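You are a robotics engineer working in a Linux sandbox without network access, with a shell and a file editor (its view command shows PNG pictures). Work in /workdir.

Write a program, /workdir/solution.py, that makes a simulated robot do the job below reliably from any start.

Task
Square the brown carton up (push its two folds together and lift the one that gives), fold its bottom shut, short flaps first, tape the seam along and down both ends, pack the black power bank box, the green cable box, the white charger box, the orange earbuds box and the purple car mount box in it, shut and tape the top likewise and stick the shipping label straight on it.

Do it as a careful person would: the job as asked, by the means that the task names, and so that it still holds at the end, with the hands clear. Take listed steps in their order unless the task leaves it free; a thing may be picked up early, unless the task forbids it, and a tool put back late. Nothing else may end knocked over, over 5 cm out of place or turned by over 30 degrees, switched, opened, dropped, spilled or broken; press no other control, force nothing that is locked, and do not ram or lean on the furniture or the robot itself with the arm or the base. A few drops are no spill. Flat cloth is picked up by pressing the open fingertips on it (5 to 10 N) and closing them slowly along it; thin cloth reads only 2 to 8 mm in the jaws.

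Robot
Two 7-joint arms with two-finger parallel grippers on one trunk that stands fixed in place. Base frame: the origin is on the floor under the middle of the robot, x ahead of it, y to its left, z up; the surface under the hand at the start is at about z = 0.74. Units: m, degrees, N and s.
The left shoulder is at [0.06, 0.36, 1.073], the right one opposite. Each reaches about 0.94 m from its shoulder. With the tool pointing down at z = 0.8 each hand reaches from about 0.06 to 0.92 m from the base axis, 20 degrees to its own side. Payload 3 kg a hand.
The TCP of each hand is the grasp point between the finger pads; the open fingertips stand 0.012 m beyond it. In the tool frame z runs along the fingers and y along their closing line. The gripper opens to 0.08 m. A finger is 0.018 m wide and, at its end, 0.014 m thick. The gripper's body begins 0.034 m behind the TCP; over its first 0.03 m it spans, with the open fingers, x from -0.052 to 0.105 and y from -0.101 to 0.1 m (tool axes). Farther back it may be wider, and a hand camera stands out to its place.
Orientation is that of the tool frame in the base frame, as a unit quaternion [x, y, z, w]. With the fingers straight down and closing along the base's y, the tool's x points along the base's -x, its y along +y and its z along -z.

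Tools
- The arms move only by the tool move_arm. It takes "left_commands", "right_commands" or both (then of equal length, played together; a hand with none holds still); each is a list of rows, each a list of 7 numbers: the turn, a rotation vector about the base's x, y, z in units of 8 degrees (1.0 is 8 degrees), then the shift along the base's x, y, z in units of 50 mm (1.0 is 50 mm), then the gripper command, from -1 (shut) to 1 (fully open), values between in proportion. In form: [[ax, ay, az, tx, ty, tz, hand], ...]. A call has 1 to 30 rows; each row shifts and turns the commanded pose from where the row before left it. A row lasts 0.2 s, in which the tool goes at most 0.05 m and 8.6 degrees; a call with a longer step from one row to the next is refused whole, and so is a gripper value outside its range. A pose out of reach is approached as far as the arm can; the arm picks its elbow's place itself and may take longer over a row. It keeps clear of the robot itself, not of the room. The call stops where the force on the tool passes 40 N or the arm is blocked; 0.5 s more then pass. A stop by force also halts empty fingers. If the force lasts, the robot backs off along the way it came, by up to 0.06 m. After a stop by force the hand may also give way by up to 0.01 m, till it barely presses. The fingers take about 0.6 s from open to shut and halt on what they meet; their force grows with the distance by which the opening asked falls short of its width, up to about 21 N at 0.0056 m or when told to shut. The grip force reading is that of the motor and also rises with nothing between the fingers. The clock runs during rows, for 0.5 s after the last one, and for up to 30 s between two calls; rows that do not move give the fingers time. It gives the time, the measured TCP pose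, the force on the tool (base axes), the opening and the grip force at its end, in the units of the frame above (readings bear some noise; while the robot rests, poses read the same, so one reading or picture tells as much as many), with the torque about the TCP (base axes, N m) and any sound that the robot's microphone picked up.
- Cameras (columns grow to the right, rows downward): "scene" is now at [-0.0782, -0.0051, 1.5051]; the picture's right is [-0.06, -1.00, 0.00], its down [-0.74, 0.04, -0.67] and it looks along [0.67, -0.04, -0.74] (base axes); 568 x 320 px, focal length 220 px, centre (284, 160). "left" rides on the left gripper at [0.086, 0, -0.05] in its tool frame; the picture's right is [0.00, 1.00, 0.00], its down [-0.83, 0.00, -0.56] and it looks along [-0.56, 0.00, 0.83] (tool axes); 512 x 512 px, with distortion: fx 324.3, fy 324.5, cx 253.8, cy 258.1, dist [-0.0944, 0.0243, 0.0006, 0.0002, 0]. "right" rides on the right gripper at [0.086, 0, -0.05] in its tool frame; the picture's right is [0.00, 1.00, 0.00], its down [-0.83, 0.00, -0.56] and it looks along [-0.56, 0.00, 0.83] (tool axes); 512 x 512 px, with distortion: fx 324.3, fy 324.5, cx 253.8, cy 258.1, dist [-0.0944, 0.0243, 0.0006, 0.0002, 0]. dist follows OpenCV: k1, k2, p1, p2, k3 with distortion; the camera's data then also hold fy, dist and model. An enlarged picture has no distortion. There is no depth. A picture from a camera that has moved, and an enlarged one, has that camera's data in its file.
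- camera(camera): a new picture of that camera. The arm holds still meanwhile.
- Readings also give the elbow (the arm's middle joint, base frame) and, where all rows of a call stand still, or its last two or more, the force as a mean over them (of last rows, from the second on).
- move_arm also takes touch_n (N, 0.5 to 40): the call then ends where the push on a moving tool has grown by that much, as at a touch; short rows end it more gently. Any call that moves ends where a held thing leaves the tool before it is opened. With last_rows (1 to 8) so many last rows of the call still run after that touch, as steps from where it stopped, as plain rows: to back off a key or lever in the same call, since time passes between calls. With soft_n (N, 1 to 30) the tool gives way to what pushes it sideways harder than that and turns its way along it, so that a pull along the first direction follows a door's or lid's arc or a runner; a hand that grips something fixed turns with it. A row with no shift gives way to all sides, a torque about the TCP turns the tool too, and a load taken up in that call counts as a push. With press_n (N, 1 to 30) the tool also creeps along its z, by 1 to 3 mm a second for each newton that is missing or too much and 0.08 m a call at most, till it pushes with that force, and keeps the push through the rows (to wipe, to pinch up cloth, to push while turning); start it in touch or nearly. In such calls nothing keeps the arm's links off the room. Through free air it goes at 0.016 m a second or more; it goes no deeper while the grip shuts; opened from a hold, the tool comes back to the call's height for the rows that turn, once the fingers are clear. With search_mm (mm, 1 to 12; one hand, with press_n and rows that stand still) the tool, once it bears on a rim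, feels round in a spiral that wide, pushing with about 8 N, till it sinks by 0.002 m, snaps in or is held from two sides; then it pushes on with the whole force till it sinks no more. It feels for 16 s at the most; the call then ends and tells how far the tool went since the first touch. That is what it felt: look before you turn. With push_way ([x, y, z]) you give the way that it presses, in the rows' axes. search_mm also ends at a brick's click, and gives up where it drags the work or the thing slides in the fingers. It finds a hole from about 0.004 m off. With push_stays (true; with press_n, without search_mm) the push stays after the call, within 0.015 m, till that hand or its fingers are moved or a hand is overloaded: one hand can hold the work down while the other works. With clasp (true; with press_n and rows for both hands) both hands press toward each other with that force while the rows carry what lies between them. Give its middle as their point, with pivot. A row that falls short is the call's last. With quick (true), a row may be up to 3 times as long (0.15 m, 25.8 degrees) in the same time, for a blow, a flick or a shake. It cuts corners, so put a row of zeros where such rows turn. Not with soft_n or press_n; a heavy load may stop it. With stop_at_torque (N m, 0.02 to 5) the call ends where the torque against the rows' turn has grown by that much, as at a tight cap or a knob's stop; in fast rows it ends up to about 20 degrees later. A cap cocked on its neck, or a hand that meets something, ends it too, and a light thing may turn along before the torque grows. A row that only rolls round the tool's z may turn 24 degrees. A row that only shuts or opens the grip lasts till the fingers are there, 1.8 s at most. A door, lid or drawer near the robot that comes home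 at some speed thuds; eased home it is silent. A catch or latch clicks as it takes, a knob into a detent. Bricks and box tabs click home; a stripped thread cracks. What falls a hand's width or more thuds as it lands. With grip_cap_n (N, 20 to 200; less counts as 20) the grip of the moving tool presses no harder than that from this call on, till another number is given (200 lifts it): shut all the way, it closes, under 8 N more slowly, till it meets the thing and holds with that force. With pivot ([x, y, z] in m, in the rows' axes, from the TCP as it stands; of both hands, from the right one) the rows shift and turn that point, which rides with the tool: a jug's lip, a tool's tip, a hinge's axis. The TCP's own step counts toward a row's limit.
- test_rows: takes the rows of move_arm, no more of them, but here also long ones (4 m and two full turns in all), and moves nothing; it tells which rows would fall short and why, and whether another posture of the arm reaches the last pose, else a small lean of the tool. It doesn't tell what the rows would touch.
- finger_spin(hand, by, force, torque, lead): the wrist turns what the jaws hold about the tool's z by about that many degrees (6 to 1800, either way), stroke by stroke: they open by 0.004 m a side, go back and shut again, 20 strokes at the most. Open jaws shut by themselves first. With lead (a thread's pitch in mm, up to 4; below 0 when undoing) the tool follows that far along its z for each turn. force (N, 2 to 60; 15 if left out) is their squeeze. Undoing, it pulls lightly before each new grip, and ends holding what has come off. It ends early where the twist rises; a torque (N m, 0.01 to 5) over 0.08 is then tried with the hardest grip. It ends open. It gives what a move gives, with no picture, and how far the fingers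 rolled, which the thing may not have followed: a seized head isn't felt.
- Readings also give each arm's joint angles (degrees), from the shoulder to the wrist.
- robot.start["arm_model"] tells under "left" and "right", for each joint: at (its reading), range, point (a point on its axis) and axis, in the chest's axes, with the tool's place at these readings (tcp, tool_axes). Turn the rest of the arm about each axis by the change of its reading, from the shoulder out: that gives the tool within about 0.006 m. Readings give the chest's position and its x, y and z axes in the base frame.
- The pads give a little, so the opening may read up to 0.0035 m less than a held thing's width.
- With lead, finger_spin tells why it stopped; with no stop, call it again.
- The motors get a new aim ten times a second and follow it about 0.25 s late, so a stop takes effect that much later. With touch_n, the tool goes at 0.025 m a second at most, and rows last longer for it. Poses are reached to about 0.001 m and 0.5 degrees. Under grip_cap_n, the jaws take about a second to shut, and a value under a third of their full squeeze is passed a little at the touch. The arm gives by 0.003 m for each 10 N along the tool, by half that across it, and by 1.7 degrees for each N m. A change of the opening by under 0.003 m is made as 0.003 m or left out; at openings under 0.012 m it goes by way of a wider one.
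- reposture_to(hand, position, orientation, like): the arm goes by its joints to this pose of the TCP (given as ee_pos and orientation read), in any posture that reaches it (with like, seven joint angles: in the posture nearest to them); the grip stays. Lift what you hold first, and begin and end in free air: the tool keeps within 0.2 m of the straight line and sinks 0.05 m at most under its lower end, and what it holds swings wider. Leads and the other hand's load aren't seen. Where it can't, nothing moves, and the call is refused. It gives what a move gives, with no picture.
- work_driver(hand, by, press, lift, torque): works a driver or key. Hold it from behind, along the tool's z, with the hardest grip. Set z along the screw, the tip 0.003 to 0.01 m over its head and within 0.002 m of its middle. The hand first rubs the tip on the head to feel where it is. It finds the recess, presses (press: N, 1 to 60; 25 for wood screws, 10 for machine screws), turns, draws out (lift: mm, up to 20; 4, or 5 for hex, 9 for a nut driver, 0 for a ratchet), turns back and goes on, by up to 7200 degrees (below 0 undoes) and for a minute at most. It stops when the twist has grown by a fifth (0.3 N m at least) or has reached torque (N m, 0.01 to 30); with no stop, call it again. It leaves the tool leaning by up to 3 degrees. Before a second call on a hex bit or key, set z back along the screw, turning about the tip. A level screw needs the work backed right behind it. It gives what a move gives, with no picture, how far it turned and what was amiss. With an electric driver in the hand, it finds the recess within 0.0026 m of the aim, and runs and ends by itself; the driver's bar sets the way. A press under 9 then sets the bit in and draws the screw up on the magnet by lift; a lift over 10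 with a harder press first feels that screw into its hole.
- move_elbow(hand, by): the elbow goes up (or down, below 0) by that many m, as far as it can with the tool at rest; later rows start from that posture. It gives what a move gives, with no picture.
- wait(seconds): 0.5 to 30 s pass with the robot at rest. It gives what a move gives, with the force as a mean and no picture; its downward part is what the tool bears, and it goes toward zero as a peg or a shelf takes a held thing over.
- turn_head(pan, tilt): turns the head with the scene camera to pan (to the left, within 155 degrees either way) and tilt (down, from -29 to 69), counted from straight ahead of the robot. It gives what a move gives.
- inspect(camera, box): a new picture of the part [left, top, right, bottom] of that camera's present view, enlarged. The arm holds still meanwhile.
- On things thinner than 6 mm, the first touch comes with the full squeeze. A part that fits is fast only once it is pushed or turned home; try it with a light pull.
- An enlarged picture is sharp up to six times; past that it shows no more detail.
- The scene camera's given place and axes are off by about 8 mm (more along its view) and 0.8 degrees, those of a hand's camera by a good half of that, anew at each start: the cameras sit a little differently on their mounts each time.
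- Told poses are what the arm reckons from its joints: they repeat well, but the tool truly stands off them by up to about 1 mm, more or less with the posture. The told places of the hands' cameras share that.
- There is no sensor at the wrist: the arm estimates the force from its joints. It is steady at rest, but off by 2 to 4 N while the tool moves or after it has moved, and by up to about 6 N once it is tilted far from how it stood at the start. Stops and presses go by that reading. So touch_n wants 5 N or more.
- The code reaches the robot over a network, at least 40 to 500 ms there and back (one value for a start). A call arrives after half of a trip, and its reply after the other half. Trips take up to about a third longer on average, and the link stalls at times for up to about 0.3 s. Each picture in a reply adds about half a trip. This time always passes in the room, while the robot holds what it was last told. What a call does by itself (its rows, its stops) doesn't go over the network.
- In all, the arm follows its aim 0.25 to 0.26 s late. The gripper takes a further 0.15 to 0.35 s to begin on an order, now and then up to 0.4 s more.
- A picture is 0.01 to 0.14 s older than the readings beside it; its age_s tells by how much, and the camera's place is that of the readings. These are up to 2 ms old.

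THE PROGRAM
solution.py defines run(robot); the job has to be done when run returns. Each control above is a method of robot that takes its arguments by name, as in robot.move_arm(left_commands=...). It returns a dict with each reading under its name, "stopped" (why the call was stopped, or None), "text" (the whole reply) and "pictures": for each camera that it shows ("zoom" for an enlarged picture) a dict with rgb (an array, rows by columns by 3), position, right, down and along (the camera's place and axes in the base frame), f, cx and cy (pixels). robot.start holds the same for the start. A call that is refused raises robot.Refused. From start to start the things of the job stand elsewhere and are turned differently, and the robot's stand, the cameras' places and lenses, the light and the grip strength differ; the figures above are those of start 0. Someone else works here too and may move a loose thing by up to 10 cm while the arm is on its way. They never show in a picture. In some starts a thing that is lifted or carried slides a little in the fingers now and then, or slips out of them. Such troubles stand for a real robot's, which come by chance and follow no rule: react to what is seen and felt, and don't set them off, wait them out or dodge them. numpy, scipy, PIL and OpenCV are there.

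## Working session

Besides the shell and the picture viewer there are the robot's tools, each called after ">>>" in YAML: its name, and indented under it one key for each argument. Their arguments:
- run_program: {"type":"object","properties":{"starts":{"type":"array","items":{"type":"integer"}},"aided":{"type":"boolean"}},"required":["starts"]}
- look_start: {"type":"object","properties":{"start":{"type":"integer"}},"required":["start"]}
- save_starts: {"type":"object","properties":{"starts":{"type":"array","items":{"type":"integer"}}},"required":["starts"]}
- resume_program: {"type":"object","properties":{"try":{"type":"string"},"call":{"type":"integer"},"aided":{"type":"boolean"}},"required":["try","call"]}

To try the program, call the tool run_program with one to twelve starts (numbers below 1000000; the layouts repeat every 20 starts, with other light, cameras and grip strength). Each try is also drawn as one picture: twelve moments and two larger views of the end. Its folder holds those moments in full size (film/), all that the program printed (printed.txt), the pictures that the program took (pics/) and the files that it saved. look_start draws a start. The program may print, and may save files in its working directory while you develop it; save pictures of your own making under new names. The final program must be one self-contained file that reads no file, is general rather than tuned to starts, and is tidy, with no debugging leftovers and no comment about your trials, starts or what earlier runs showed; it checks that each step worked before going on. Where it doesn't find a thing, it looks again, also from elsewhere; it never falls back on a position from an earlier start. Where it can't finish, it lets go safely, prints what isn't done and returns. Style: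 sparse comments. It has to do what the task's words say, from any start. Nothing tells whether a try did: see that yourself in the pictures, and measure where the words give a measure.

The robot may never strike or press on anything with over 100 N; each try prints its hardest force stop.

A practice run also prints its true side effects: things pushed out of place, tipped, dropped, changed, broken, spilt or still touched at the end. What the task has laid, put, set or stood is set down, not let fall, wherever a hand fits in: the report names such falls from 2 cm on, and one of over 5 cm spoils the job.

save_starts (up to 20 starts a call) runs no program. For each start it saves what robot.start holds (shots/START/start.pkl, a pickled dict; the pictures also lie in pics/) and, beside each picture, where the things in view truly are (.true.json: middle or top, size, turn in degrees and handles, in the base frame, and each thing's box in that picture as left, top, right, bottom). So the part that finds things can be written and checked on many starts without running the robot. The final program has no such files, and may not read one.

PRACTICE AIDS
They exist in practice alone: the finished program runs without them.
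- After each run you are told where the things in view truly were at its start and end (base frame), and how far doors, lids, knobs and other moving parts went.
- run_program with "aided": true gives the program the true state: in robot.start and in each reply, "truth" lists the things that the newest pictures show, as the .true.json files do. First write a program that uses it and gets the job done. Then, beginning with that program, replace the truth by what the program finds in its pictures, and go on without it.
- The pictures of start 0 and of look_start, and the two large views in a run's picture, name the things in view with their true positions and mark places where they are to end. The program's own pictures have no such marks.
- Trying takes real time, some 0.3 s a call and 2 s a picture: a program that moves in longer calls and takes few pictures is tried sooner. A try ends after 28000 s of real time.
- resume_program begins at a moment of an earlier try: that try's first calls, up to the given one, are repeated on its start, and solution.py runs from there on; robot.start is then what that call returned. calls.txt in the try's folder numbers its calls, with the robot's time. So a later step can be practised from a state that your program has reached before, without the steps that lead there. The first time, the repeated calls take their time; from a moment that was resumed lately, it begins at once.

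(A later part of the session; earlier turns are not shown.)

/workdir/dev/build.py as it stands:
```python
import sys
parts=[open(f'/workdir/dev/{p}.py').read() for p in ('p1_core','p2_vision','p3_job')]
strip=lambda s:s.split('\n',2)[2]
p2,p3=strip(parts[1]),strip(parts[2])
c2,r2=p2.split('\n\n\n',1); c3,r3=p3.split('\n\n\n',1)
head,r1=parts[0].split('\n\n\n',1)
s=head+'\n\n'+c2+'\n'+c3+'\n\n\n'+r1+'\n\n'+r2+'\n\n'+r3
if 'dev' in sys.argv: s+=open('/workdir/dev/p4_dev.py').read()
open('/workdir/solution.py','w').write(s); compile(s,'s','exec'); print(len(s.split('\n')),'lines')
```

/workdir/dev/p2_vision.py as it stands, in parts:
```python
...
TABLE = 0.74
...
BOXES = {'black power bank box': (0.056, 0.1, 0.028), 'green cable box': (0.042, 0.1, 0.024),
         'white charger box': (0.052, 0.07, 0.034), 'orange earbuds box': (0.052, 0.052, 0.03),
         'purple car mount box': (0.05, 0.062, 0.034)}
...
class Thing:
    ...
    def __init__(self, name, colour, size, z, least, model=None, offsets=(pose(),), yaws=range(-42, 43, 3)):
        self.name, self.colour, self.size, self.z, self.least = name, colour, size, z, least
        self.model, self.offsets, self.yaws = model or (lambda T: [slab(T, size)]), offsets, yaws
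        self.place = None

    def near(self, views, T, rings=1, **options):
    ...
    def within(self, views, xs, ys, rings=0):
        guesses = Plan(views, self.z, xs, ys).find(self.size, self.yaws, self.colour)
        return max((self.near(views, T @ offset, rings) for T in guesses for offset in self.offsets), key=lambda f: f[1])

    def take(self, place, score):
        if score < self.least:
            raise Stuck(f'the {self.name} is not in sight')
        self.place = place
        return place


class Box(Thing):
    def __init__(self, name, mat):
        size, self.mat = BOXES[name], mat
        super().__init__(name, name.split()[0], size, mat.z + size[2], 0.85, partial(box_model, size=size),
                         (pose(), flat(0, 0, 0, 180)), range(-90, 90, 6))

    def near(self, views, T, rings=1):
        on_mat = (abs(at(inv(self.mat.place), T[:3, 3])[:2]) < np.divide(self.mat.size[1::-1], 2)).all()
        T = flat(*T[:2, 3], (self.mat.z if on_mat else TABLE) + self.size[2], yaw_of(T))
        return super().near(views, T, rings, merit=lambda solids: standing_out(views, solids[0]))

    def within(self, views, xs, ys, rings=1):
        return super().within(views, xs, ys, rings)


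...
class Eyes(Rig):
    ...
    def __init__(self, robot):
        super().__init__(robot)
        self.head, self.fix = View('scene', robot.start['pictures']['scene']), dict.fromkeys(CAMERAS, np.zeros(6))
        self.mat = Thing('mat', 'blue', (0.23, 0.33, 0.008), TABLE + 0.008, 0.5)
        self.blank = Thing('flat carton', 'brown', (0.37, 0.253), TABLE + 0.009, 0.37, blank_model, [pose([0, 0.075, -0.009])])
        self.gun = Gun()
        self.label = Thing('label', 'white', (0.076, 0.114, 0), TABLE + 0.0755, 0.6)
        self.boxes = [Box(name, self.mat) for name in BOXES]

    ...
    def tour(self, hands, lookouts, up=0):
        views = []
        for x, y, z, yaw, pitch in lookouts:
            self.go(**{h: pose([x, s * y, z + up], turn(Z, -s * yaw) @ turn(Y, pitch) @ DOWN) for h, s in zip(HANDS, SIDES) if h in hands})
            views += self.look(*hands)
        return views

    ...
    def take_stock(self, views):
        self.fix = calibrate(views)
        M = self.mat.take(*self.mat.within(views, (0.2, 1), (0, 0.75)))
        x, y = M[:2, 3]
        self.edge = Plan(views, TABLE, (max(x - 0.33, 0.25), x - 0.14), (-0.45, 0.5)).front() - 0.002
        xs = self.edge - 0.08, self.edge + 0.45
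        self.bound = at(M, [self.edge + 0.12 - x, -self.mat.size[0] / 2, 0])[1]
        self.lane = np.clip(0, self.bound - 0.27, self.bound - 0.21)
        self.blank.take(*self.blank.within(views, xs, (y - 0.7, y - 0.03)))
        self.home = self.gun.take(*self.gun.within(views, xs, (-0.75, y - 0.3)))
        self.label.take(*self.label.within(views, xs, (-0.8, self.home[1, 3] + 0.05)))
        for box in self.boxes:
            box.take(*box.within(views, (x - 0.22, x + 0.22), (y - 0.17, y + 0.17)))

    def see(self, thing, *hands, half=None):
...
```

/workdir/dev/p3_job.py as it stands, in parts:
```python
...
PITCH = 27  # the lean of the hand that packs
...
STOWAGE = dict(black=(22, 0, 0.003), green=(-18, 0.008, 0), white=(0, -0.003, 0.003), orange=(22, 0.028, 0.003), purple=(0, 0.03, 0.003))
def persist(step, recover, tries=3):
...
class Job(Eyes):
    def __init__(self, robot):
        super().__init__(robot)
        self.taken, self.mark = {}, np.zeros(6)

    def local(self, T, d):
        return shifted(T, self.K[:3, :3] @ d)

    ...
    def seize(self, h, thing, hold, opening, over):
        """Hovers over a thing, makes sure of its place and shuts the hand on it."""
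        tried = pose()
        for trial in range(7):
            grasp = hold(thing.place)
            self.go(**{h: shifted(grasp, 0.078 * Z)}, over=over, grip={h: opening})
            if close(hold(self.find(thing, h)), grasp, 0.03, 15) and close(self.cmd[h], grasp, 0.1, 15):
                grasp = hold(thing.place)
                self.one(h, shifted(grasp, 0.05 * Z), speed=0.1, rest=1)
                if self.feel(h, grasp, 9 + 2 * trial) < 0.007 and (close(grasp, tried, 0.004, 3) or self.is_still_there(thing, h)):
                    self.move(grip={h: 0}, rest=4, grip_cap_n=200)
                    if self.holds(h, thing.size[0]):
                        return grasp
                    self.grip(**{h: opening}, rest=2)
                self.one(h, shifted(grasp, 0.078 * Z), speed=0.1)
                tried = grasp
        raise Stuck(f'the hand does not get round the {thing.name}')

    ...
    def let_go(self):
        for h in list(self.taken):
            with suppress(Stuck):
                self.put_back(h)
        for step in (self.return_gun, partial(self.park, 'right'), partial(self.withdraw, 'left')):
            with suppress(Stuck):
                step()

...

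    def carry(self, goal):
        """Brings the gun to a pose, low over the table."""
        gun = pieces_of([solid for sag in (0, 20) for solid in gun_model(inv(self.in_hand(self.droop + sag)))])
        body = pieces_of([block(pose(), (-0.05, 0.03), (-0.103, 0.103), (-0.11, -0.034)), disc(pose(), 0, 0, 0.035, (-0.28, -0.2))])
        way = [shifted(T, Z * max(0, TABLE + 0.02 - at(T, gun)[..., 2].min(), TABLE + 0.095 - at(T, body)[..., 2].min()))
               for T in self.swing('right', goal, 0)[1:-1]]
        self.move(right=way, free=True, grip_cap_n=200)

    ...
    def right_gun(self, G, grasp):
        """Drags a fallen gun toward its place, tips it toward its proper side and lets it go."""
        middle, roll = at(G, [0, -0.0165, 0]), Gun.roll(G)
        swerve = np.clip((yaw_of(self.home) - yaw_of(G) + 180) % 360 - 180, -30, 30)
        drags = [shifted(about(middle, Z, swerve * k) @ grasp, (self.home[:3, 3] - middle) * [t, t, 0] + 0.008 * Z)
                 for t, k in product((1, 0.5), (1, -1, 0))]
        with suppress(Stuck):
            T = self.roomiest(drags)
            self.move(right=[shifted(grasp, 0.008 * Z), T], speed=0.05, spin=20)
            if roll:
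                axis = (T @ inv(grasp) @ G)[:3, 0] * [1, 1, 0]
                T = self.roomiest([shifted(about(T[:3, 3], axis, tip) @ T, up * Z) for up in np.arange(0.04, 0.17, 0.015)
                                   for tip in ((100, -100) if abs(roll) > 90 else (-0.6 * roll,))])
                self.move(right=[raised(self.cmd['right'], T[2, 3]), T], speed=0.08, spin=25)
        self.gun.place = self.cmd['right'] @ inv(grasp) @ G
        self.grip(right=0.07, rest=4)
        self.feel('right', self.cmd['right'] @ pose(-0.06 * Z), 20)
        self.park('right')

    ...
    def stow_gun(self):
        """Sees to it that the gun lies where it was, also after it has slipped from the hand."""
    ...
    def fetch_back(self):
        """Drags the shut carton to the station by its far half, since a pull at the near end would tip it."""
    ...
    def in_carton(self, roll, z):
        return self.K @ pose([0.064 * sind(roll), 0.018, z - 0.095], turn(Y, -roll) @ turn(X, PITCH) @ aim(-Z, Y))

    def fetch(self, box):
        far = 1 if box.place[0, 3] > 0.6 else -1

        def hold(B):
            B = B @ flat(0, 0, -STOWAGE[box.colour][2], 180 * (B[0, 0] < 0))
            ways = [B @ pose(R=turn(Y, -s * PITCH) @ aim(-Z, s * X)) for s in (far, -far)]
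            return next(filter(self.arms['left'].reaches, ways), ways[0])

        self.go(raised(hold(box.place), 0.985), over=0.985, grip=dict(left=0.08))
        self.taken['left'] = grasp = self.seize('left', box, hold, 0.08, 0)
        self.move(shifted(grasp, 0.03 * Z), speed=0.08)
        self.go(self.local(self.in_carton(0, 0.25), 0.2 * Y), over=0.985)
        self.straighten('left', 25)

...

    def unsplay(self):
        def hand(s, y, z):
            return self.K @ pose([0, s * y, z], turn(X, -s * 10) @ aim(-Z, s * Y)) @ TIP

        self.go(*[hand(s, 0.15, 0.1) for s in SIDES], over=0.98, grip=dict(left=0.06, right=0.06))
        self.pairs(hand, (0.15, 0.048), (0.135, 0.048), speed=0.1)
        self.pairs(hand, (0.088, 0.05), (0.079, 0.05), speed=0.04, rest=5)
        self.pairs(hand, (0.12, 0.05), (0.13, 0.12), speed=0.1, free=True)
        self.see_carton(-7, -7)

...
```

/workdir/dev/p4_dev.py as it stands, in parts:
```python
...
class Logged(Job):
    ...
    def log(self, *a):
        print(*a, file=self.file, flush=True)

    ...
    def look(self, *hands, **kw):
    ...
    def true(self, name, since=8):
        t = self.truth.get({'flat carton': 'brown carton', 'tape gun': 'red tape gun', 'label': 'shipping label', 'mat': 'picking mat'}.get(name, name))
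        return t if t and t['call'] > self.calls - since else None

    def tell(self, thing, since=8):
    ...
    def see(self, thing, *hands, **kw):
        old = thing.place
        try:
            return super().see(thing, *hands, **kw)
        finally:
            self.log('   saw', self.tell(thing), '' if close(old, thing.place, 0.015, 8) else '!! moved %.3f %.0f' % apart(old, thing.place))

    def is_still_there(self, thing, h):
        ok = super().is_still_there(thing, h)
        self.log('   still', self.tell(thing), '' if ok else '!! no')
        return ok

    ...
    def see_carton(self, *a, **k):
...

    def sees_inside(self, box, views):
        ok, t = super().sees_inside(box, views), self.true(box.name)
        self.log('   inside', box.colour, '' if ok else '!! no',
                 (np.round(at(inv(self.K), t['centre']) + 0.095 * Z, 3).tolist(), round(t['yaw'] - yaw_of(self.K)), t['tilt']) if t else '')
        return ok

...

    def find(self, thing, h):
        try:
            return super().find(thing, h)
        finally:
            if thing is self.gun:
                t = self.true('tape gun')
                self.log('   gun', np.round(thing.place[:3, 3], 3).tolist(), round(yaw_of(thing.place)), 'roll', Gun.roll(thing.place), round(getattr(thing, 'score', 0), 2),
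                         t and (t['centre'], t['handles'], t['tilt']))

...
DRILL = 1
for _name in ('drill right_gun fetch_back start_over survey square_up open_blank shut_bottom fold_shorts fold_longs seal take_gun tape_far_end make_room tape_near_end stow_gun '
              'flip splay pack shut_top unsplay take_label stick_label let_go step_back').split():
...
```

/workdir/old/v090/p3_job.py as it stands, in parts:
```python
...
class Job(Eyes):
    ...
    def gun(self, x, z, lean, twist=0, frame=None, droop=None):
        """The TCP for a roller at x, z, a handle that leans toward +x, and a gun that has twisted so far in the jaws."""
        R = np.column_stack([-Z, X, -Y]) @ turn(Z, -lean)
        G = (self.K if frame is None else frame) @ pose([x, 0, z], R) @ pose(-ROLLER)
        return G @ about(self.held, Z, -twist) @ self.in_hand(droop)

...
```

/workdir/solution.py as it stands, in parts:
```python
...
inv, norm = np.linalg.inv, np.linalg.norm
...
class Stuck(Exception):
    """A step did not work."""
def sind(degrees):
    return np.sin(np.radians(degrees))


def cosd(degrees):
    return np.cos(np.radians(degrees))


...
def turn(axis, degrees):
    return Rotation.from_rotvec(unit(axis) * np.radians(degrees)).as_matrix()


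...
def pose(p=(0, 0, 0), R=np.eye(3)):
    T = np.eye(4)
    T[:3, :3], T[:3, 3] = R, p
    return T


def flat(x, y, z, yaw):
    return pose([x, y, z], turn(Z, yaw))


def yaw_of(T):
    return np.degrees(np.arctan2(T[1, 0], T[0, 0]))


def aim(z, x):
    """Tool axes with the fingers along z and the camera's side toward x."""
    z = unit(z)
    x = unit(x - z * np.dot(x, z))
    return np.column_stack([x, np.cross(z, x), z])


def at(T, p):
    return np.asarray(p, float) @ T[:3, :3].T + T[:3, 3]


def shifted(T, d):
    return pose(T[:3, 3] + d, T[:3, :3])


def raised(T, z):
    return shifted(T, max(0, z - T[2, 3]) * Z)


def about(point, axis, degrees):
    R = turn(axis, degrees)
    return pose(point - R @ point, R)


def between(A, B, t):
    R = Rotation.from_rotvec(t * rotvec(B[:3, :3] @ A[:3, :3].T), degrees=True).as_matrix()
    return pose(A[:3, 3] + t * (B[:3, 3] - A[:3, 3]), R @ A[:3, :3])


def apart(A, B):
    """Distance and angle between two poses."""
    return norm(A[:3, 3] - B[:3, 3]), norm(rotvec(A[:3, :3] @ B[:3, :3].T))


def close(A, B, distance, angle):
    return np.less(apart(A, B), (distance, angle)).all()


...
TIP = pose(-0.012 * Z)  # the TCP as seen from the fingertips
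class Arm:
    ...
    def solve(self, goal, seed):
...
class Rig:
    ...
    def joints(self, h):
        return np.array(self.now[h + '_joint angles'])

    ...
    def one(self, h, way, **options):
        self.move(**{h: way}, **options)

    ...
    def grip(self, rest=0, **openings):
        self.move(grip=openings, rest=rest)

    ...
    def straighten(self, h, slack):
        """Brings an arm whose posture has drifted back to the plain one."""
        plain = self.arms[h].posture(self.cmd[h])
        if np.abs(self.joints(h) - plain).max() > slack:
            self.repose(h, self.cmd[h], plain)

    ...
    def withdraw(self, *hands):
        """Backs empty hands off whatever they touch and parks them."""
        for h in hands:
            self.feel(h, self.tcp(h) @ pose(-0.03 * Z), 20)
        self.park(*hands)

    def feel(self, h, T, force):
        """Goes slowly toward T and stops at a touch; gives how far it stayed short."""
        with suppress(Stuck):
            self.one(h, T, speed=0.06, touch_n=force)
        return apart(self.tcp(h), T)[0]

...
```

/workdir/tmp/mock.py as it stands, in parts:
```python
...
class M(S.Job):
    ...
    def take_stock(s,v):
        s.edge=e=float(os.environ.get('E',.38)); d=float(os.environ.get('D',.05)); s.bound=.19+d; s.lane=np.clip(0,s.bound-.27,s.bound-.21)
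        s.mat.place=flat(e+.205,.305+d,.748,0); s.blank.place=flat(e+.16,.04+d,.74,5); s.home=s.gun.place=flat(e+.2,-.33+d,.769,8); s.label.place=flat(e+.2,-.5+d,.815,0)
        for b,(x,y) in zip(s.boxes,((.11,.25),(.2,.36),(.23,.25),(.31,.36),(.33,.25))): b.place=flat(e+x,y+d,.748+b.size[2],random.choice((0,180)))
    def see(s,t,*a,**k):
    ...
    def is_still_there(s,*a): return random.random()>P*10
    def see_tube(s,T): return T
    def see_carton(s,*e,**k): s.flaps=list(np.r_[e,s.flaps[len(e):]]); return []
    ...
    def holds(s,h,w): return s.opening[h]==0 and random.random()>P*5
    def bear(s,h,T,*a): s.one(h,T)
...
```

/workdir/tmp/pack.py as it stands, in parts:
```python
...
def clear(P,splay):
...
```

View /workdir/tmp/t93a.png

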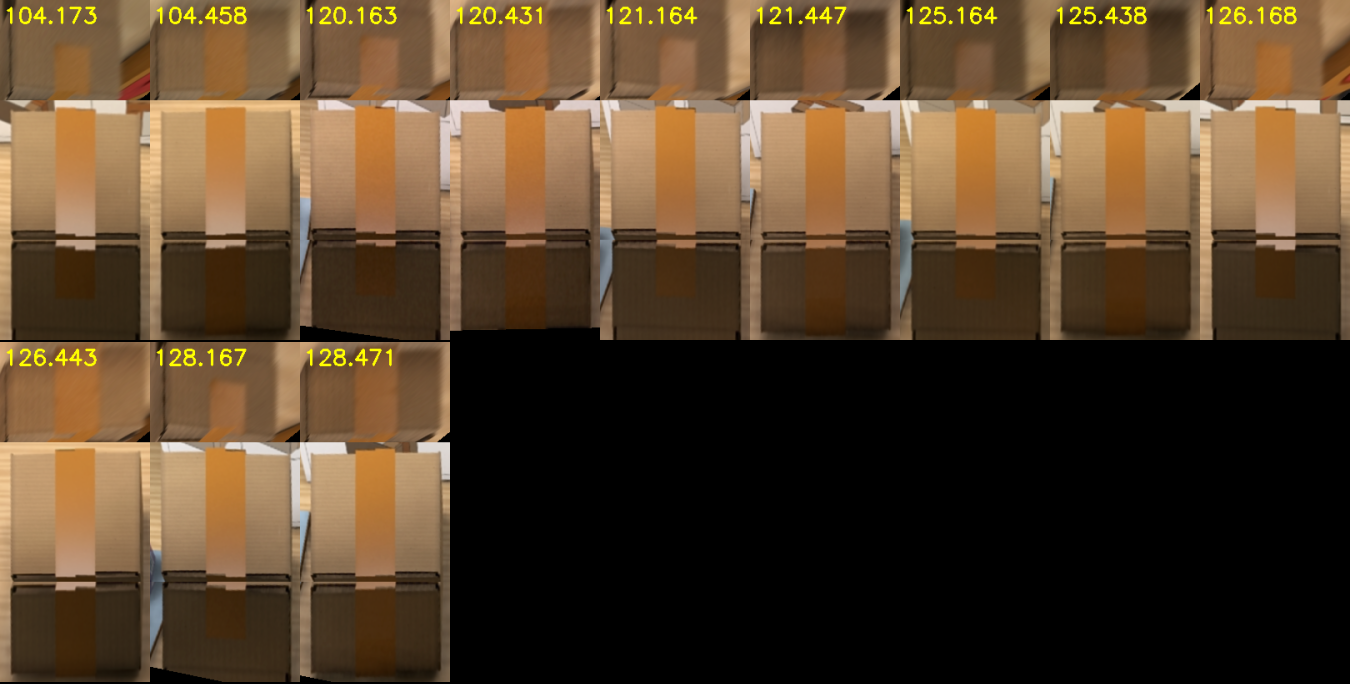

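View /workdir/tmp/t93b.png

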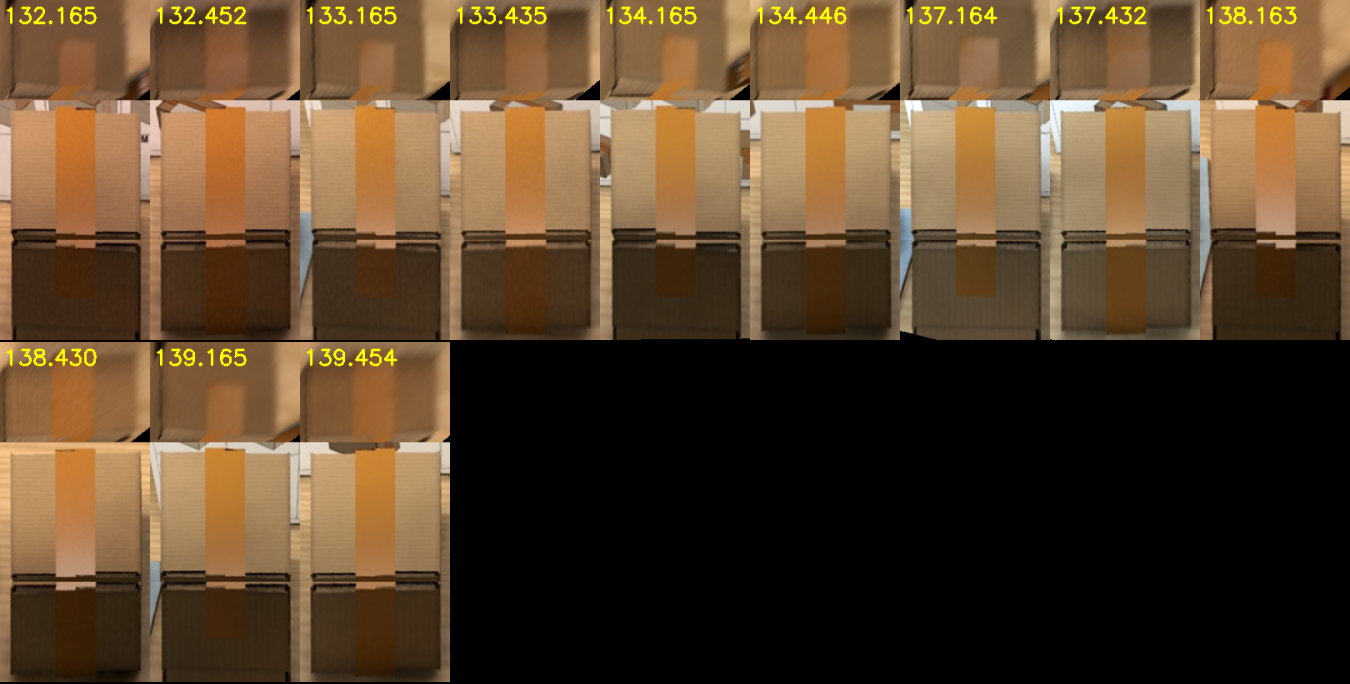

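View /workdir/runs/093_start139/film.png

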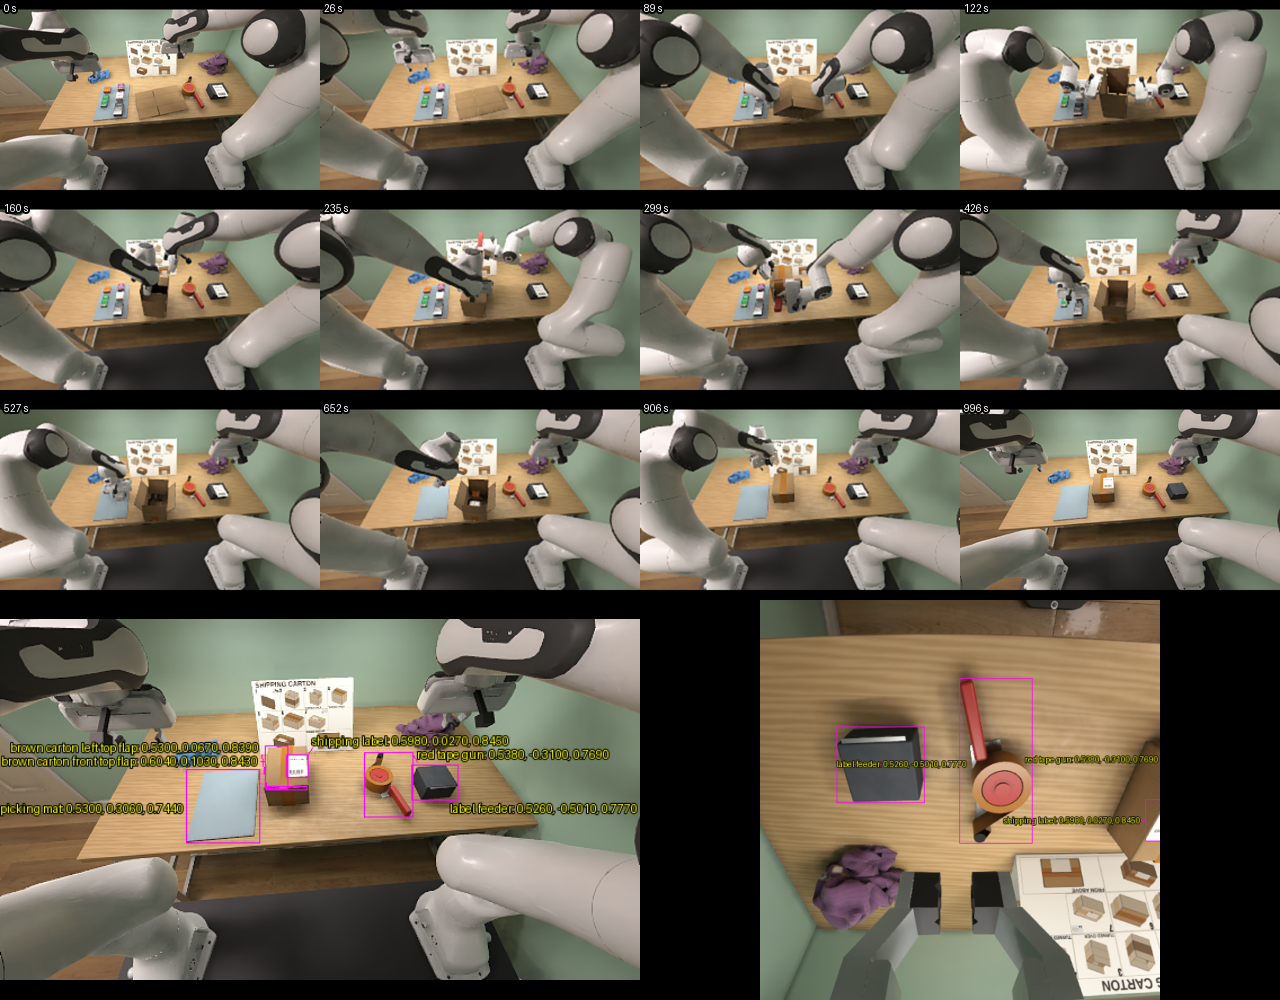

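```bash
cd /workdir; for r in runs/09[0-3]_*; do grep -n -B7 -A3 "left the tool" $r/log.txt | grep -E "^[0-9]+.#|=====" | sed -E 's/^[0-9]+.//' | awk -v r=${r#runs/} '{printf "%s%s %s %s %s;", (NR==1? r": ":" "), $1,$2,$3,$6} END{if(NR) print ""}' | cut -c1-420; done; echo; grep -h "moved 0.0[3-9]\|moved 0.1" runs/09[23]_*/log.txt | cut -c1-150; echo; grep -h "   inside" runs/093_*/log.txt | sort | awk '{c[$2]++; if(c[$2]<=13) print}' | sed 's/   inside //' | tr -d '[](),' | awk '{printf "%s | ", $0; if(NR%3==0) print ""}'
```

```text
090_start27: #86 t137 park:223 [0.421,-0.379,1.13]; #87 t140 take_gun:178 [0.608,-0.322,0.875]; #90 t143 take_gun:180 [0.609,-0.323,0.774]; #91 t146 take_gun:181 [0.609,-0.322,0.776]; #92 t148 take_gun:182 [0.608,-0.322,0.875]; #93 t150 take_gun:185 [0.608,-0.322,1.014]; #94 t154 take_gun:191 [0.632,-0.295,0.997];
090_start43: ===== 22 take_gun ; #311 t521 park:223 [0.42,-0.38,1.13]; #312 t524 take_gun:178 [0.57,-0.374,0.875]; #315 t526 take_gun:180 [0.57,-0.374,0.776]; #316 t529 take_gun:181 [0.569,-0.374,0.776]; #317 t532 take_gun:182 [0.57,-0.374,0.875];
090_start44: #311 repose right 8,; #312 t537 take_gun:178 [0.654,-0.236,0.874]; #315 t539 take_gun:180 [0.652,-0.236,0.776]; #316 t542 take_gun:181 [0.652,-0.237,0.776]; #317 t545 take_gun:182 [0.652,-0.238,0.875]; #318 t546 take_gun:185 [0.652,-0.237,1.015]; #319 t551 take_gun:191 [0.648,-0.205,0.993];
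091_start43: #8 t11 cycle:24 [0.562,-0.372,0.777]; #9 t13 cycle:25 [0.562,-0.371,0.777]; #10 t14 cycle:26 [0.562,-0.371,0.869]; #13 t16 cycle:29 [0.564,-0.373,0.769]; #14 t19 cycle:30 [0.564,-0.373,0.769]; #15 t20 cycle:32 [0.564,-0.373,0.819]; #16 t21 run:77 [0.564,-0.373,0.819]; #17 t25 park:224 [0.42,-0.38,1.13];
092_start103: #356 t627 seize:908 [0.567,-0.399,0.82]; #357 t629 feel:277 [0.567,-0.398,0.77]; #360 t632 seize:910 [0.568,-0.398,0.773]; #361 t634 lift_gun:1112 [0.567,-0.398,0.85]; #362 t640 carry:1103 [0.644,-0.351,0.965]; #365 t643 carry:1103 [0.742,-0.283,0.962]; #366 t645 feel:277 [0.73,-0.31,0.957]; #368 t653 park:260 [0.421,-0.38,1.129]; #369 repose right 8,;
092_start110: #367 t629 carry:1103 [0.682,-0.236,0.964]; ===== tape_far_end #369 ; #370 t631 tape_far_end:1181 [0.686,-0.217,0.905]; ===== stow_gun #370 ; #371 t638 carry:1103 [0.513,-0.354,0.86]; #372 t639 feel:277 [0.515,-0.353,0.89]; #373 t642 park:260 [0.42,-0.38,1.13]; #462 t801 park:260 [0.42,-0.38,1.13]; #463 t805 seize:905 [0.506,-0.37,0.848]; #466 t806 seize:908 [0.507,-0.37,0.82]; #467 t809 feel:277 [0.507,
093_start128: #272 t583 fetch:1432 [0.687,0.347,0.984]; #273 t586 seize:940 [0.688,0.347,0.853]; #276 t588 seize:943 [0.688,0.346,0.825]; #277 t591 feel:277 [0.689,0.346,0.775]; #280 t595 seize:945 [0.689,0.346,0.775]; #281 t596 fetch:1434 [0.689,0.346,0.806]; #282 t604 feel:277 [0.688,0.347,0.985]; #283 t610 pack:1479 [0.489,0.008,0.979]; #431 t911 tape_near_end:1340 [0.401,0.07,0.951]; #432 t914 tape_near_end:1342 
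093_start139: #306 t613 seize:949 [0.646,0.252,0.857]; #307 t615 seize:940 [0.646,0.252,0.856]; #310 t618 seize:943 [0.646,0.251,0.829]; #311 t620 feel:277 [0.646,0.251,0.78]; #312 t623 seize:945 [0.646,0.251,0.78]; #313 t624 fetch:1434 [0.646,0.251,0.81]; #314 t626 fetch:1435 [0.646,0.252,0.978]; #315 t626 feel:277 [0.646,0.252,0.985];

   carton [0.565,-0.021] -11.7 flaps [47,54,88,88] looks 4 err [2,-1] 0.3 true [None,53,None,None] !! moved 0.048 3
   carton [0.56,-0.029] -7.1 flaps [67,76,85,90] looks 4 err [2,-1] -0.1 true [53,53,88,88] !! moved 0.054 3
   carton [0.512,-0.022] -8.3 flaps [41,54,88,87] looks 4 err [2,-1] -0.3 true [42,53,None,None] !! moved 0.049 1
   carton [0.638,0.068] -1.5 flaps [91,91,91,90] looks 4 err [-2,2] -0.5 true [90,90,90,None] !! moved 0.137 9
   saw tape [0.522,-0.421] -57 s0.80 err [-1,-1] 0.5 t0 !! moved 0.083 65
   carton [0.437,-0.05] -0.1 flaps [53,52,80,87] looks 4 err [2,-1] -0.1 true [None,52,88,88] !! moved 0.031 16
   carton [0.429,-0.064] 5.1 flaps [89,92,78,87] looks 4 err [2,0] 0.1 true [53,53,88,88] !! moved 0.038 15
   carton [0.388,-0.073] -7.2 flaps [41,53,48,87] looks 4 err [3,0] -0.2 true [41,52,87,88] !! moved 0.042 12
   saw orange [0.546,0.322] -7 s1.53 err [-2,-1] 0.7 t0 !! moved 0.053 7
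   carton [0.562,-0.046] 1.4 flaps [53,53,77,88] looks 4 err [0,1] 0.4 true [None,53,88,None] !! moved 0.030 14
   carton [0.505,0.09] 0.9 flaps [104,82,95,84] looks 4 err [-41,150] -4.1 true [None,53,88,88] !! moved 0.125 11
   saw white [0.516,0.308] -3 s1.43 err [0,-1] 0.3 t0 !! moved 0.060 4
   saw tape [0.611,-0.371] -1 s0.83 err [1,-1] 0.2 t0 !! moved 0.036 8
   saw white [0.559,0.395] 0 s1.30 err [-2,-1] 0.3 t0 !! moved 0.097 0

black  0.069 0.019 0.013 181 0 | black  0.069 0.02 0.013 181 0 | black  0.07 0.016 0.013 180 0 | 
black  0.07 0.021 0.013 181 0 | black  0.071 0.019 0.013 180 0 | black  0.071 0.021 0.013 181 0 | 
black  0.072 0.019 0.013 180 0 | black  0.072 0.019 0.013 180 0 | black  0.072 0.02 0.013 181 0 | 
black  0.073 0.018 0.013 181 0 | black  0.075 0.016 0.013 181 0 | black  0.078 0.018 0.013 181 0 | 
green  -0.068 0.016 0.011 181 0 | green  -0.068 0.017 0.011 180 0 | green  -0.069 0.017 0.011 1 0 | 
green  -0.069 0.018 0.011 0 0 | green  -0.069 0.018 0.011 1 0 | green  -0.069 0.018 0.011 181 0 | 
green  -0.069 0.02 0.011 181 0 | green  -0.069 0.02 0.011 182 0 | green  -0.07 0.018 0.011 179 0 | 
green  -0.07 0.019 0.011 180 0 | green  -0.07 0.019 0.011 182 0 | green  -0.07 0.02 0.011 181 0 | 
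orange  0.072 0.016 0.042 180 0 | orange  0.073 0.018 0.042 0 0 | orange  0.074 0.017 0.042 0 0 | 
orange  0.074 0.017 0.042 0 0 | orange  0.074 0.017 0.042 0 0 | orange  0.074 0.018 0.042 0 0 | 
orange  0.074 0.018 0.042 180 0 | orange  0.074 0.02 0.042 1 0 | orange  0.075 0.018 0.042 1 0 | 
orange  0.075 0.019 0.042 0 0 | orange  0.075 0.019 0.042 0 0 | orange  0.075 0.019 0.042 0 0 | 
orange !! no 0.13 0.386 0.015 -86 0 | purple  -0.0 0.018 0.047 0 0 | purple  -0.0 0.02 0.046 0 0 | 
purple  -0.0 0.02 0.047 -1 0 | purple  -0.0 0.02 0.047 1 0 | purple  -0.001 0.018 0.046 1 0 | 
purple  0.0 0.017 0.047 0 0 | purple  0.0 0.018 0.047 0 0 | purple  0.0 0.018 0.047 180 0 | 
purple  0.0 0.019 0.047 -1 0 | purple  0.0 0.02 0.047 0 0 | purple  0.001 0.017 0.046 0 0 | 
purple  0.001 0.02 0.047 0 0 | purple !! no 0.146 0.311 0.017 -74 0 | white  -0.0 0.017 0.013 181 0 | 
white  -0.0 0.018 0.013 180 0 | white  -0.0 0.018 0.013 181 0 | white  -0.0 0.019 0.013 1 0 | 
white  -0.001 0.018 0.013 179 0 | white  -0.001 0.018 0.013 180 0 | white  -0.001 0.02 0.013 180 0 | 
white  0.0 0.017 0.013 0 0 | white  0.0 0.017 0.013 1 0 | white  0.0 0.018 0.013 0 0 | 
white  0.0 0.02 0.013 180 0 | white  0.001 0.016 0.013 181 0 | 
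```

```bash
cd /workdir; python3 - <<'EOF'
def rep(a,b,n=1):
    global s
    assert s.count(a)==n,(a,s.count(a))
    s=s.replace(a,b)
p='dev/p2_vision.py'; s=open(p).read()
rep('''    def __init__(self, name, mat):
        size, self.mat = BOXES[name], mat
        super().__init__(name, name.split()[0], size, mat.z + size[2], 0.85, partial(box_model, size=size),
                         (pose(), flat(0, 0, 0, 180)), range(-90, 90, 6))

    def near(self, views, T, rings=1):
        on_mat = (abs(at(inv(self.mat.place), T[:3, 3])[:2]) < np.divide(self.mat.size[1::-1], 2)).all()
        T = flat(*T[:2, 3], (self.mat.z if on_mat else TABLE) + self.size[2], yaw_of(T))
''','''    def __init__(self, name, size, mat, banded=True):
        super().__init__(name, name.split()[0], size, mat.z + size[2], 0.85, partial(box_model, size=size) if banded else None,
                         (pose(), flat(0, 0, 0, 180))[:1 + banded], range(-90, 90, 6))
        self.mat = mat

    def tipped(self):
        w, l, h = self.size
        return [Box(self.name, size, self.mat, False) for size in {(h, l, w), (h, w, l)}]

    def on_mat(self, T):
        return (abs(at(inv(self.mat.place), T[:3, 3])[:2]) < np.divide(self.mat.size[1::-1], 2)).all()

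    def near(self, views, T, rings=1):
        T = flat(*T[:2, 3], (self.mat.z if self.on_mat(T) else TABLE) + self.size[2], yaw_of(T))
''')
rep("self.boxes = [Box(name, self.mat) for name in BOXES]","self.boxes = [Box(name, size, self.mat) for name, size in BOXES.items()]")
rep("        self.place = None\n","        self.place = self.home = None\n")
rep('''        self.place = place
        return place
''','''        self.place = place
        return place

    def register(self, views, xs, ys):
        self.home = self.take(*self.within(views, xs, ys))
        return self.home
''')
rep("M = self.mat.take(*self.mat.within(views, (0.2, 1), (0, 0.75)))","M = self.mat.register(views, (0.2, 1), (0, 0.75))")
rep('''        self.blank.take(*self.blank.within(views, xs, (y - 0.7, y - 0.03)))
        self.home = self.gun.take(*self.gun.within(views, xs, (-0.75, y - 0.3)))
        self.label.take(*self.label.within(views, xs, (-0.8, self.home[1, 3] + 0.05)))
        for box in self.boxes:
            box.take(*box.within(views, (x - 0.22, x + 0.22), (y - 0.17, y + 0.17)))
''','''        self.blank.register(views, xs, (y - 0.7, y - 0.03))
        self.gun.register(views, xs, (-0.75, y - 0.3))
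        self.label.register(views, xs, (-0.8, self.gun.home[1, 3] + 0.05))
        for box in self.boxes:
            box.register(views, (x - 0.22, x + 0.22), (y - 0.17, y + 0.17))
''')
a=s.index("    def find(self, thing, h):"); b=s.index("    def is_still_there")
s=s[:a]+'''    def scan(self, h, centre):
        """Views from several places over a hand's side of the table, and the ranges of x and y that they cover."""
        self.one(h, raised(self.cmd[h], 1.0))
        views = self.tour([h], self.LOOKOUTS[:1]) + self.look(centre=centre, half=0.3) + self.tour([h], self.LOOKOUTS[2:5], 0.03)
        return views, (self.edge - 0.08, self.edge + 0.5), (-0.3, 0.75) if h == 'left' else (-0.8, 0.3)

    def find(self, thing, h):
        with suppress(Stuck):
            return self.see(thing, h, half=0.17)
        return thing.take(*thing.within(*self.scan(h, thing.place[:3, 3])))

'''+s[b:]
open(p,'w').write(s)

p='dev/p3_job.py'; s=open(p).read()
s=s.replace("self.home","self.gun.home")
rep('''                if self.feel(h, grasp, 9 + 2 * trial) < 0.007 and (close(grasp, tried, 0.004, 3) or self.is_still_there(thing, h)):
                    self.move(grip={h: 0}, rest=4, grip_cap_n=200)
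''','''                if self.feel(h, grasp, 9 + 2 * trial) > 0.007:
                    opening = max(opening - 0.01, thing.size[0] + 0.014)
                elif close(grasp, tried, 0.004, 3) or self.is_still_there(thing, h):
                    self.move(grip={h: 0}, rest=4, grip_cap_n=200)
''')
rep("for trial in range(7):\n            grasp = hold","for trial in range(6):\n            grasp = hold")
a=s.index("    def fetch(self, box):"); b=s.index("    def unsplay(self):")
s=s[:a]+'''    def sort_out(self, box):
        """Pushes a box over that has landed on a narrow side, or drags one that lies hemmed in back to where it was."""
        scan = self.scan('left', box.place[:3, 3])
        B, score, stance = max(((*stance.within(*scan), stance) for stance in [box, *box.tipped()]), key=lambda f: f[1])
        top = pose(box.take(B, score)[:3, 3], aim(-Z, Y)) @ TIP
        if stance is not box:
            way = B[:3, 1] * np.sign(B[:3, 1] @ (self.mat.place - B)[:3, 3])
            self.go(shifted(top, 0.03 * Z - 0.04 * way), over=0.985, grip=dict(left=0))
            self.move([shifted(top, k * way - 0.007 * Z) for k in (-0.04, 0.01)], speed=0.04)
            box.place = shifted(B, way * stance.size[2] * 0.8 - Z * (stance.size[2] - box.size[2]))
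        elif box.on_mat(B) and not close(B, box.home, 0.01, 180):
            self.go(shifted(top, 0.015 * Z), over=0.985, grip=dict(left=0))
            self.bear('left', top, -Z, 6)
            self.move(shifted(self.cmd['left'], (box.home - B)[:3, 3]), speed=0.04, rest=1)
            box.place = pose(box.home[:3, 3], B[:3, :3])
        self.move(raised(self.cmd['left'], 0.985), free=True)

    def fetch(self, box):
        far = 1 if box.place[0, 3] > 0.6 else -1

        def hold(B):
            B = B @ flat(0, 0, -STOWAGE[box.colour][2], 180 * (B[0, 0] < 0))
            ways = [B @ pose(R=turn(Y, -s * PITCH) @ aim(-Z, s * X)) for s in (far, -far)]
            return next(filter(self.arms['left'].reaches, ways), ways[0])

        def take():
            self.go(raised(hold(box.place), 0.985), over=0.985, grip=dict(left=0.08))
            return self.seize('left', box, hold, 0.08, 0)

        self.taken['left'] = grasp = persist(take, partial(self.sort_out, box))
        self.move(shifted(grasp, 0.03 * Z), speed=0.08)
        self.go(self.local(self.in_carton(0, 0.25), 0.2 * Y), over=0.985)
        self.straighten('left', 25)

    def stow(self, box):
        (width, _, height), (roll, level, deep), known = box.size, STOWAGE[box.colour], (self.K, self.flaps)
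        self.move(self.in_carton(0, 0.23), free=True)
        with suppress(Stuck):
            self.see_carton(hands=['left'])
        if close(known[0], self.K, 0.007, 3):
            self.K, self.flaps = known  # the box in the hand makes this look the rougher one
        if not self.holds('left', width):
            raise Stuck(f'the {box.name} has left the hand')
        z = level + (height - deep) * cosd(roll) + width / 2 * abs(sind(roll))
        self.move([self.in_carton(0, 0.23), self.in_carton(0, z + 0.045)], speed=0.12)
        self.move([self.in_carton(roll * k, z + 0.045 - 0.025 * k) for k in (0.33, 0.67, 1)], speed=0.05, spin=25, rest=1)
        if self.feel('left', self.in_carton(roll, z), 7) > 0.016:
            raise Stuck(f'something is in the way of the {box.name}')
        self.grip(left=0.08 if roll else width + 0.012, rest=1)
        self.taken.clear()
        if roll:
            self.move([self.in_carton(roll * k, level + height + 0.033) for k in (1, 0.5, 0)], speed=0.06, spin=25)
            self.push_aside(box)
        self.move(self.in_carton(0, 0.23), speed=0.15, free=True)

    def push_aside(self, box):
        """The hand's body keeps it from the end walls, so opening jaws push a box there."""
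        roll, level, _ = STOWAGE[box.colour]
        back, low = -np.sign(roll) * 10, level + 0.03 if level > 0.02 else 0.027
        self.grip(left=0)
        self.move([self.in_carton(back, level + box.size[2] + 0.025), self.in_carton(back, low), self.in_carton(0, low)], speed=0.05)
        for gap in (0.022, 0.044, 0.066):
            self.grip(left=gap)
        self.opening['left'] = 0.05

    def regrip(self, box):
        """Takes up a box that has slipped into the middle of the carton; one that lies off the middle is pushed on."""
        level = 0.031 if STOWAGE[box.colour][1] > 0.02 else -0.003
        self.move(self.in_carton(0, level + box.size[2] + 0.04), grip=dict(left=0.08), speed=0.12, free=True)
        if self.feel('left', self.in_carton(0, level + box.size[2]), 7) < 0.007:
            self.grip(left=0, rest=4)
        self.move(self.in_carton(0, level + box.size[2] + 0.04), speed=0.06)
        if not self.holds('left', box.size[0]):
            self.push_aside(box)
        self.move(self.in_carton(0, 0.23), speed=0.15, free=True)

    def pack(self, box):
        for _ in range(6):
            try:
                if not self.holds('left', box.size[0]):
                    self.fetch(box)
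                self.stow(box)
                if self.sees_inside(box):
                    return
            except Stuck as why:
                print(f'Packing was cut short: {why}')
                if self.after_mishap(box):
                    return
        raise Stuck(f'the {box.name} is not in the carton')

    def after_mishap(self, box):
        """Gets ready for another go at a box; tells if it has got into the carton all the same."""
        self.feel('left', raised(self.cmd['left'], 0.985), 30)
        if self.holds('left', box.size[0]):
            self.go(self.local(self.in_carton(0, 0.25), 0.2 * Y))
            self.see_carton()
            return False
        self.taken.clear()
        self.go(self.in_carton(0, 0.23), over=0.985, grip=dict(left=0.05))
        if not self.sees_inside(box):
            return False
        if STOWAGE[box.colour][0]:
            with suppress(Stuck):
                self.regrip(box)
            self.move(raised(self.cmd['left'], self.in_carton(0, 0.23)[2, 3]), speed=0.15, free=True)
        return not self.holds('left', box.size[0])

'''+s[b:]
open(p,'w').write(s)

p='dev/p2_vision.py'; s=open(p).read()
rep('''    def sees_inside(self, box, views):
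        """Whether the carton's mouth shows enough of a box's colour."""
''','''    def sees_inside(self, box):
        """Whether the carton's mouth shows enough of a box's colour."""
        views = self.see_carton(hands=['left'])
''')
open(p,'w').write(s)

p='dev/p4_dev.py'; s=open(p).read()
s=s.replace("self.home","self.gun.home")
rep('''    def sees_inside(self, box, views):
        ok, t = super().sees_inside(box, views), self.true(box.name)''','''    def sees_inside(self, box):
        ok, t = super().sees_inside(box), self.true(box.name)''')
a=s.index("    def carry(self, goal):"); b=s.index("for _name in (")
s=s[:a].rstrip()+'\n\n\n'+s[b:]
s=s.replace("'drill right_gun","'sort_out regrip right_gun")
open(p,'w').write(s)

open('dev/p5_drill.py','w').write('''

# ---- practice only: made-up mishaps
class Drill(Logged):
    def take_stock(self, views):
        super().take_stock(views)
        self.rng = np.random.default_rng(int(self.edge * 1e7) % 100000)
        self.jam = self.rng.random() < 0.6
        names = self.rng.permutation(['black', 'green', 'white', 'orange', 'purple']).tolist()
        self.tip = set(names[:2])
        self.lose = {c: int(self.rng.integers(3)) for c in self.rng.permutation(['black', 'green', 'orange'])[:1]}
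        self.drop, self.carries, self.box = (0, 0), 0, None

    def pairs(self, make, *way, **k):
        super().pairs(make, *way, **k)
        if way == ((38, 17),) and self.jam:
            self.jam = False
            self.log('   !! DRILL jam')
            raise Stuck('drill')

    def slip(self, h, gap):
        self.grip(**{h: gap}, rest=5)
        self.grip(**{h: 0}, rest=2)
        raise Stuck('drill')

    def carry(self, goal):
        self.carries += 1
        n, t = self.drop
        kind = 'back' if sys._getframe(1).f_code.co_name == 'return_gun' else 'stand' if self.carries == 1 else 'far'
        if kind != n:
            return super().carry(goal)
        self.drop = (0, 0)
        super().carry(between(self.cmd['right'], goal, t))
        self.log('   !! DRILL drop', n, t)
        self.slip('right', 0.05)

    def pack(self, box):
        self.box = box
        try:
            super().pack(box)
        except Stuck as e:
            self.log('   !! DRILL gave up', e)
            self.let_go()
        self.box = None

    def go(self, left=None, **k):
        box = self.box
        if box and box.colour in self.tip and sys._getframe(1).f_code.co_name == 'fetch' and self.holds('left', box.size[0]):
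            self.tip.discard(box.colour)
            T = shifted(self.cmd['left'], 0.05 * Z)
            s = np.sign(self.mat.place[1, 3] - T[1, 3]) * np.sign(box.place[0, 0])
            for a in (s * 56, -s * 56):
                G = about(T[:3, 3], box.place[:3, 0], a) @ T
                if self.arms['left'].solve(G, self.joints('left'))[1] < 0.002:
                    self.move([T, G])
                    break
            self.log('   !! DRILL tip', box.colour)
            self.slip('left', 0.08)
        super().go(left, **k)

    def move(self, left=None, right=None, **k):
        super().move(left, right, **k)
        box = getattr(self, 'box', None)
        if box and box.colour in self.lose and sys._getframe(1).f_code.co_name == 'stow' and self.opening['left'] == 0:
            self.lose[box.colour] -= 1
            if self.lose[box.colour] < 0:
                del self.lose[box.colour]
                self.log('   !! DRILL lose', box.colour)
                self.slip('left', box.size[0] + 0.008)

    def gun_drill(self):
        self.log('===== gun_drill')
        self.fetch_back()
        for kind in self.rng.permutation(['stand', 'far', 'back'])[:2]:
            self.carries, self.drop = 0, (kind, float(self.rng.choice([0.4, 0.7, 1] if kind != 'back' else [0, 0.3, 0.6])))
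            with suppress(Stuck):
                persist(self.take_gun, self.start_over, 3)
            self.stow_gun()
            self.log('   !! drill end', self.tell(self.gun, 12), np.round(apart(self.gun.place, self.gun.home), 3))
        self.drop = (0, 0)
        self.withdraw('left')
        self.see_carton()

    def steps(self):
        steps = super().steps()
        return steps[:4] + [('drill', self.gun_drill)] + steps[4:-2]


Job = Drill
''')
p='dev/build.py'; s=open(p).read()
rep("open('/workdir/solution.py','w')","if 'drill' in sys.argv: s+=open('/workdir/dev/p5_drill.py').read()\nopen('/workdir/solution.py','w')")
open(p,'w').write(s)
p='tmp/mock.py'; s=open(p).read()
s=s.replace("s.home","s.gun.home")
s=s.replace("b.place=flat(e+x","b.home=b.place=flat(e+x")
s=s.replace("    def see_tube(s,T)","""    def scan(s,h,c): return [],0,0
    def see_tube(s,T)""")
s=s.replace("S.Job=M","S.Job=M\nS.Box.within=lambda b,*a: (flat(.6,.33,.748+b.size[2],random.uniform(-90,90)),1+random.random())")
open(p,'w').write(s)
EOF
grep -n "^class Logged" -A3 dev/p4_dev.py | head; sed -n '/^for _name/,$p' dev/p4_dev.py; python3 dev/build.py;  python3 tmp/mock.py 0 1; python3 tmp/mock.py 0.02 10 | cut -c1-110 | sort | uniq -c | sort -rn | head -22
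```

```text
23:class Logged(Job):
24-    def __init__(self, robot):
25-        self.calls, self.truth, self.stage, self.pics = 0, {}, '', []
26-        self.file = open('log.txt', 'a')
for _name in ('sort_out regrip right_gun fetch_back start_over survey square_up open_blank shut_bottom fold_shorts fold_longs seal take_gun tape_far_end make_room tape_near_end stow_gun '
              'flip splay pack shut_top unsplay take_label stick_label let_go step_back').split():
    setattr(Logged, _name, traced(_name))
_take = Thing.take


def _scored(self, place, score):
    self.score = score
    return _take(self, place, score)


Thing.take, Job = _scored, Logged
1624 lines
The carton is packed, taped and labelled.
0 339
     44 Trying again: mock
     21 Trying again: unseen
     14 Taping was cut short: mock
      6 Stopped: the tape does not lie all along the seam. Not done: taping its bottom, turning it upright, packing th
      4 Trying again: the hand does not get round the tape gun
      3 The tape gun is not back in its place.
      2 Stopped: the tape does not lie all along the seam. Not done: taping its top, sticking the label on.
      2 Packing was cut short: the green cable box has left the hand
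      2 Packing was cut short: mock
      1 Trying again: no tape comes off on the flaps
      1 Stopped: mock. Not done: sticking the label on.
      1 Stopped: mock. Not done: squaring the carton up, folding its bottom shut, taping its bottom, turning it uprigh
      1 Packing was cut short: the purple car mount box has left the hand
      1 Packing was cut short: the orange earbuds box has left the hand
      1 Packing was cut short: the black power bank box has left the hand
      1 9 295
      1 8 398
      1 7 865
      1 6 30
      1 5 389
      1 4 351
      1 3 521
```

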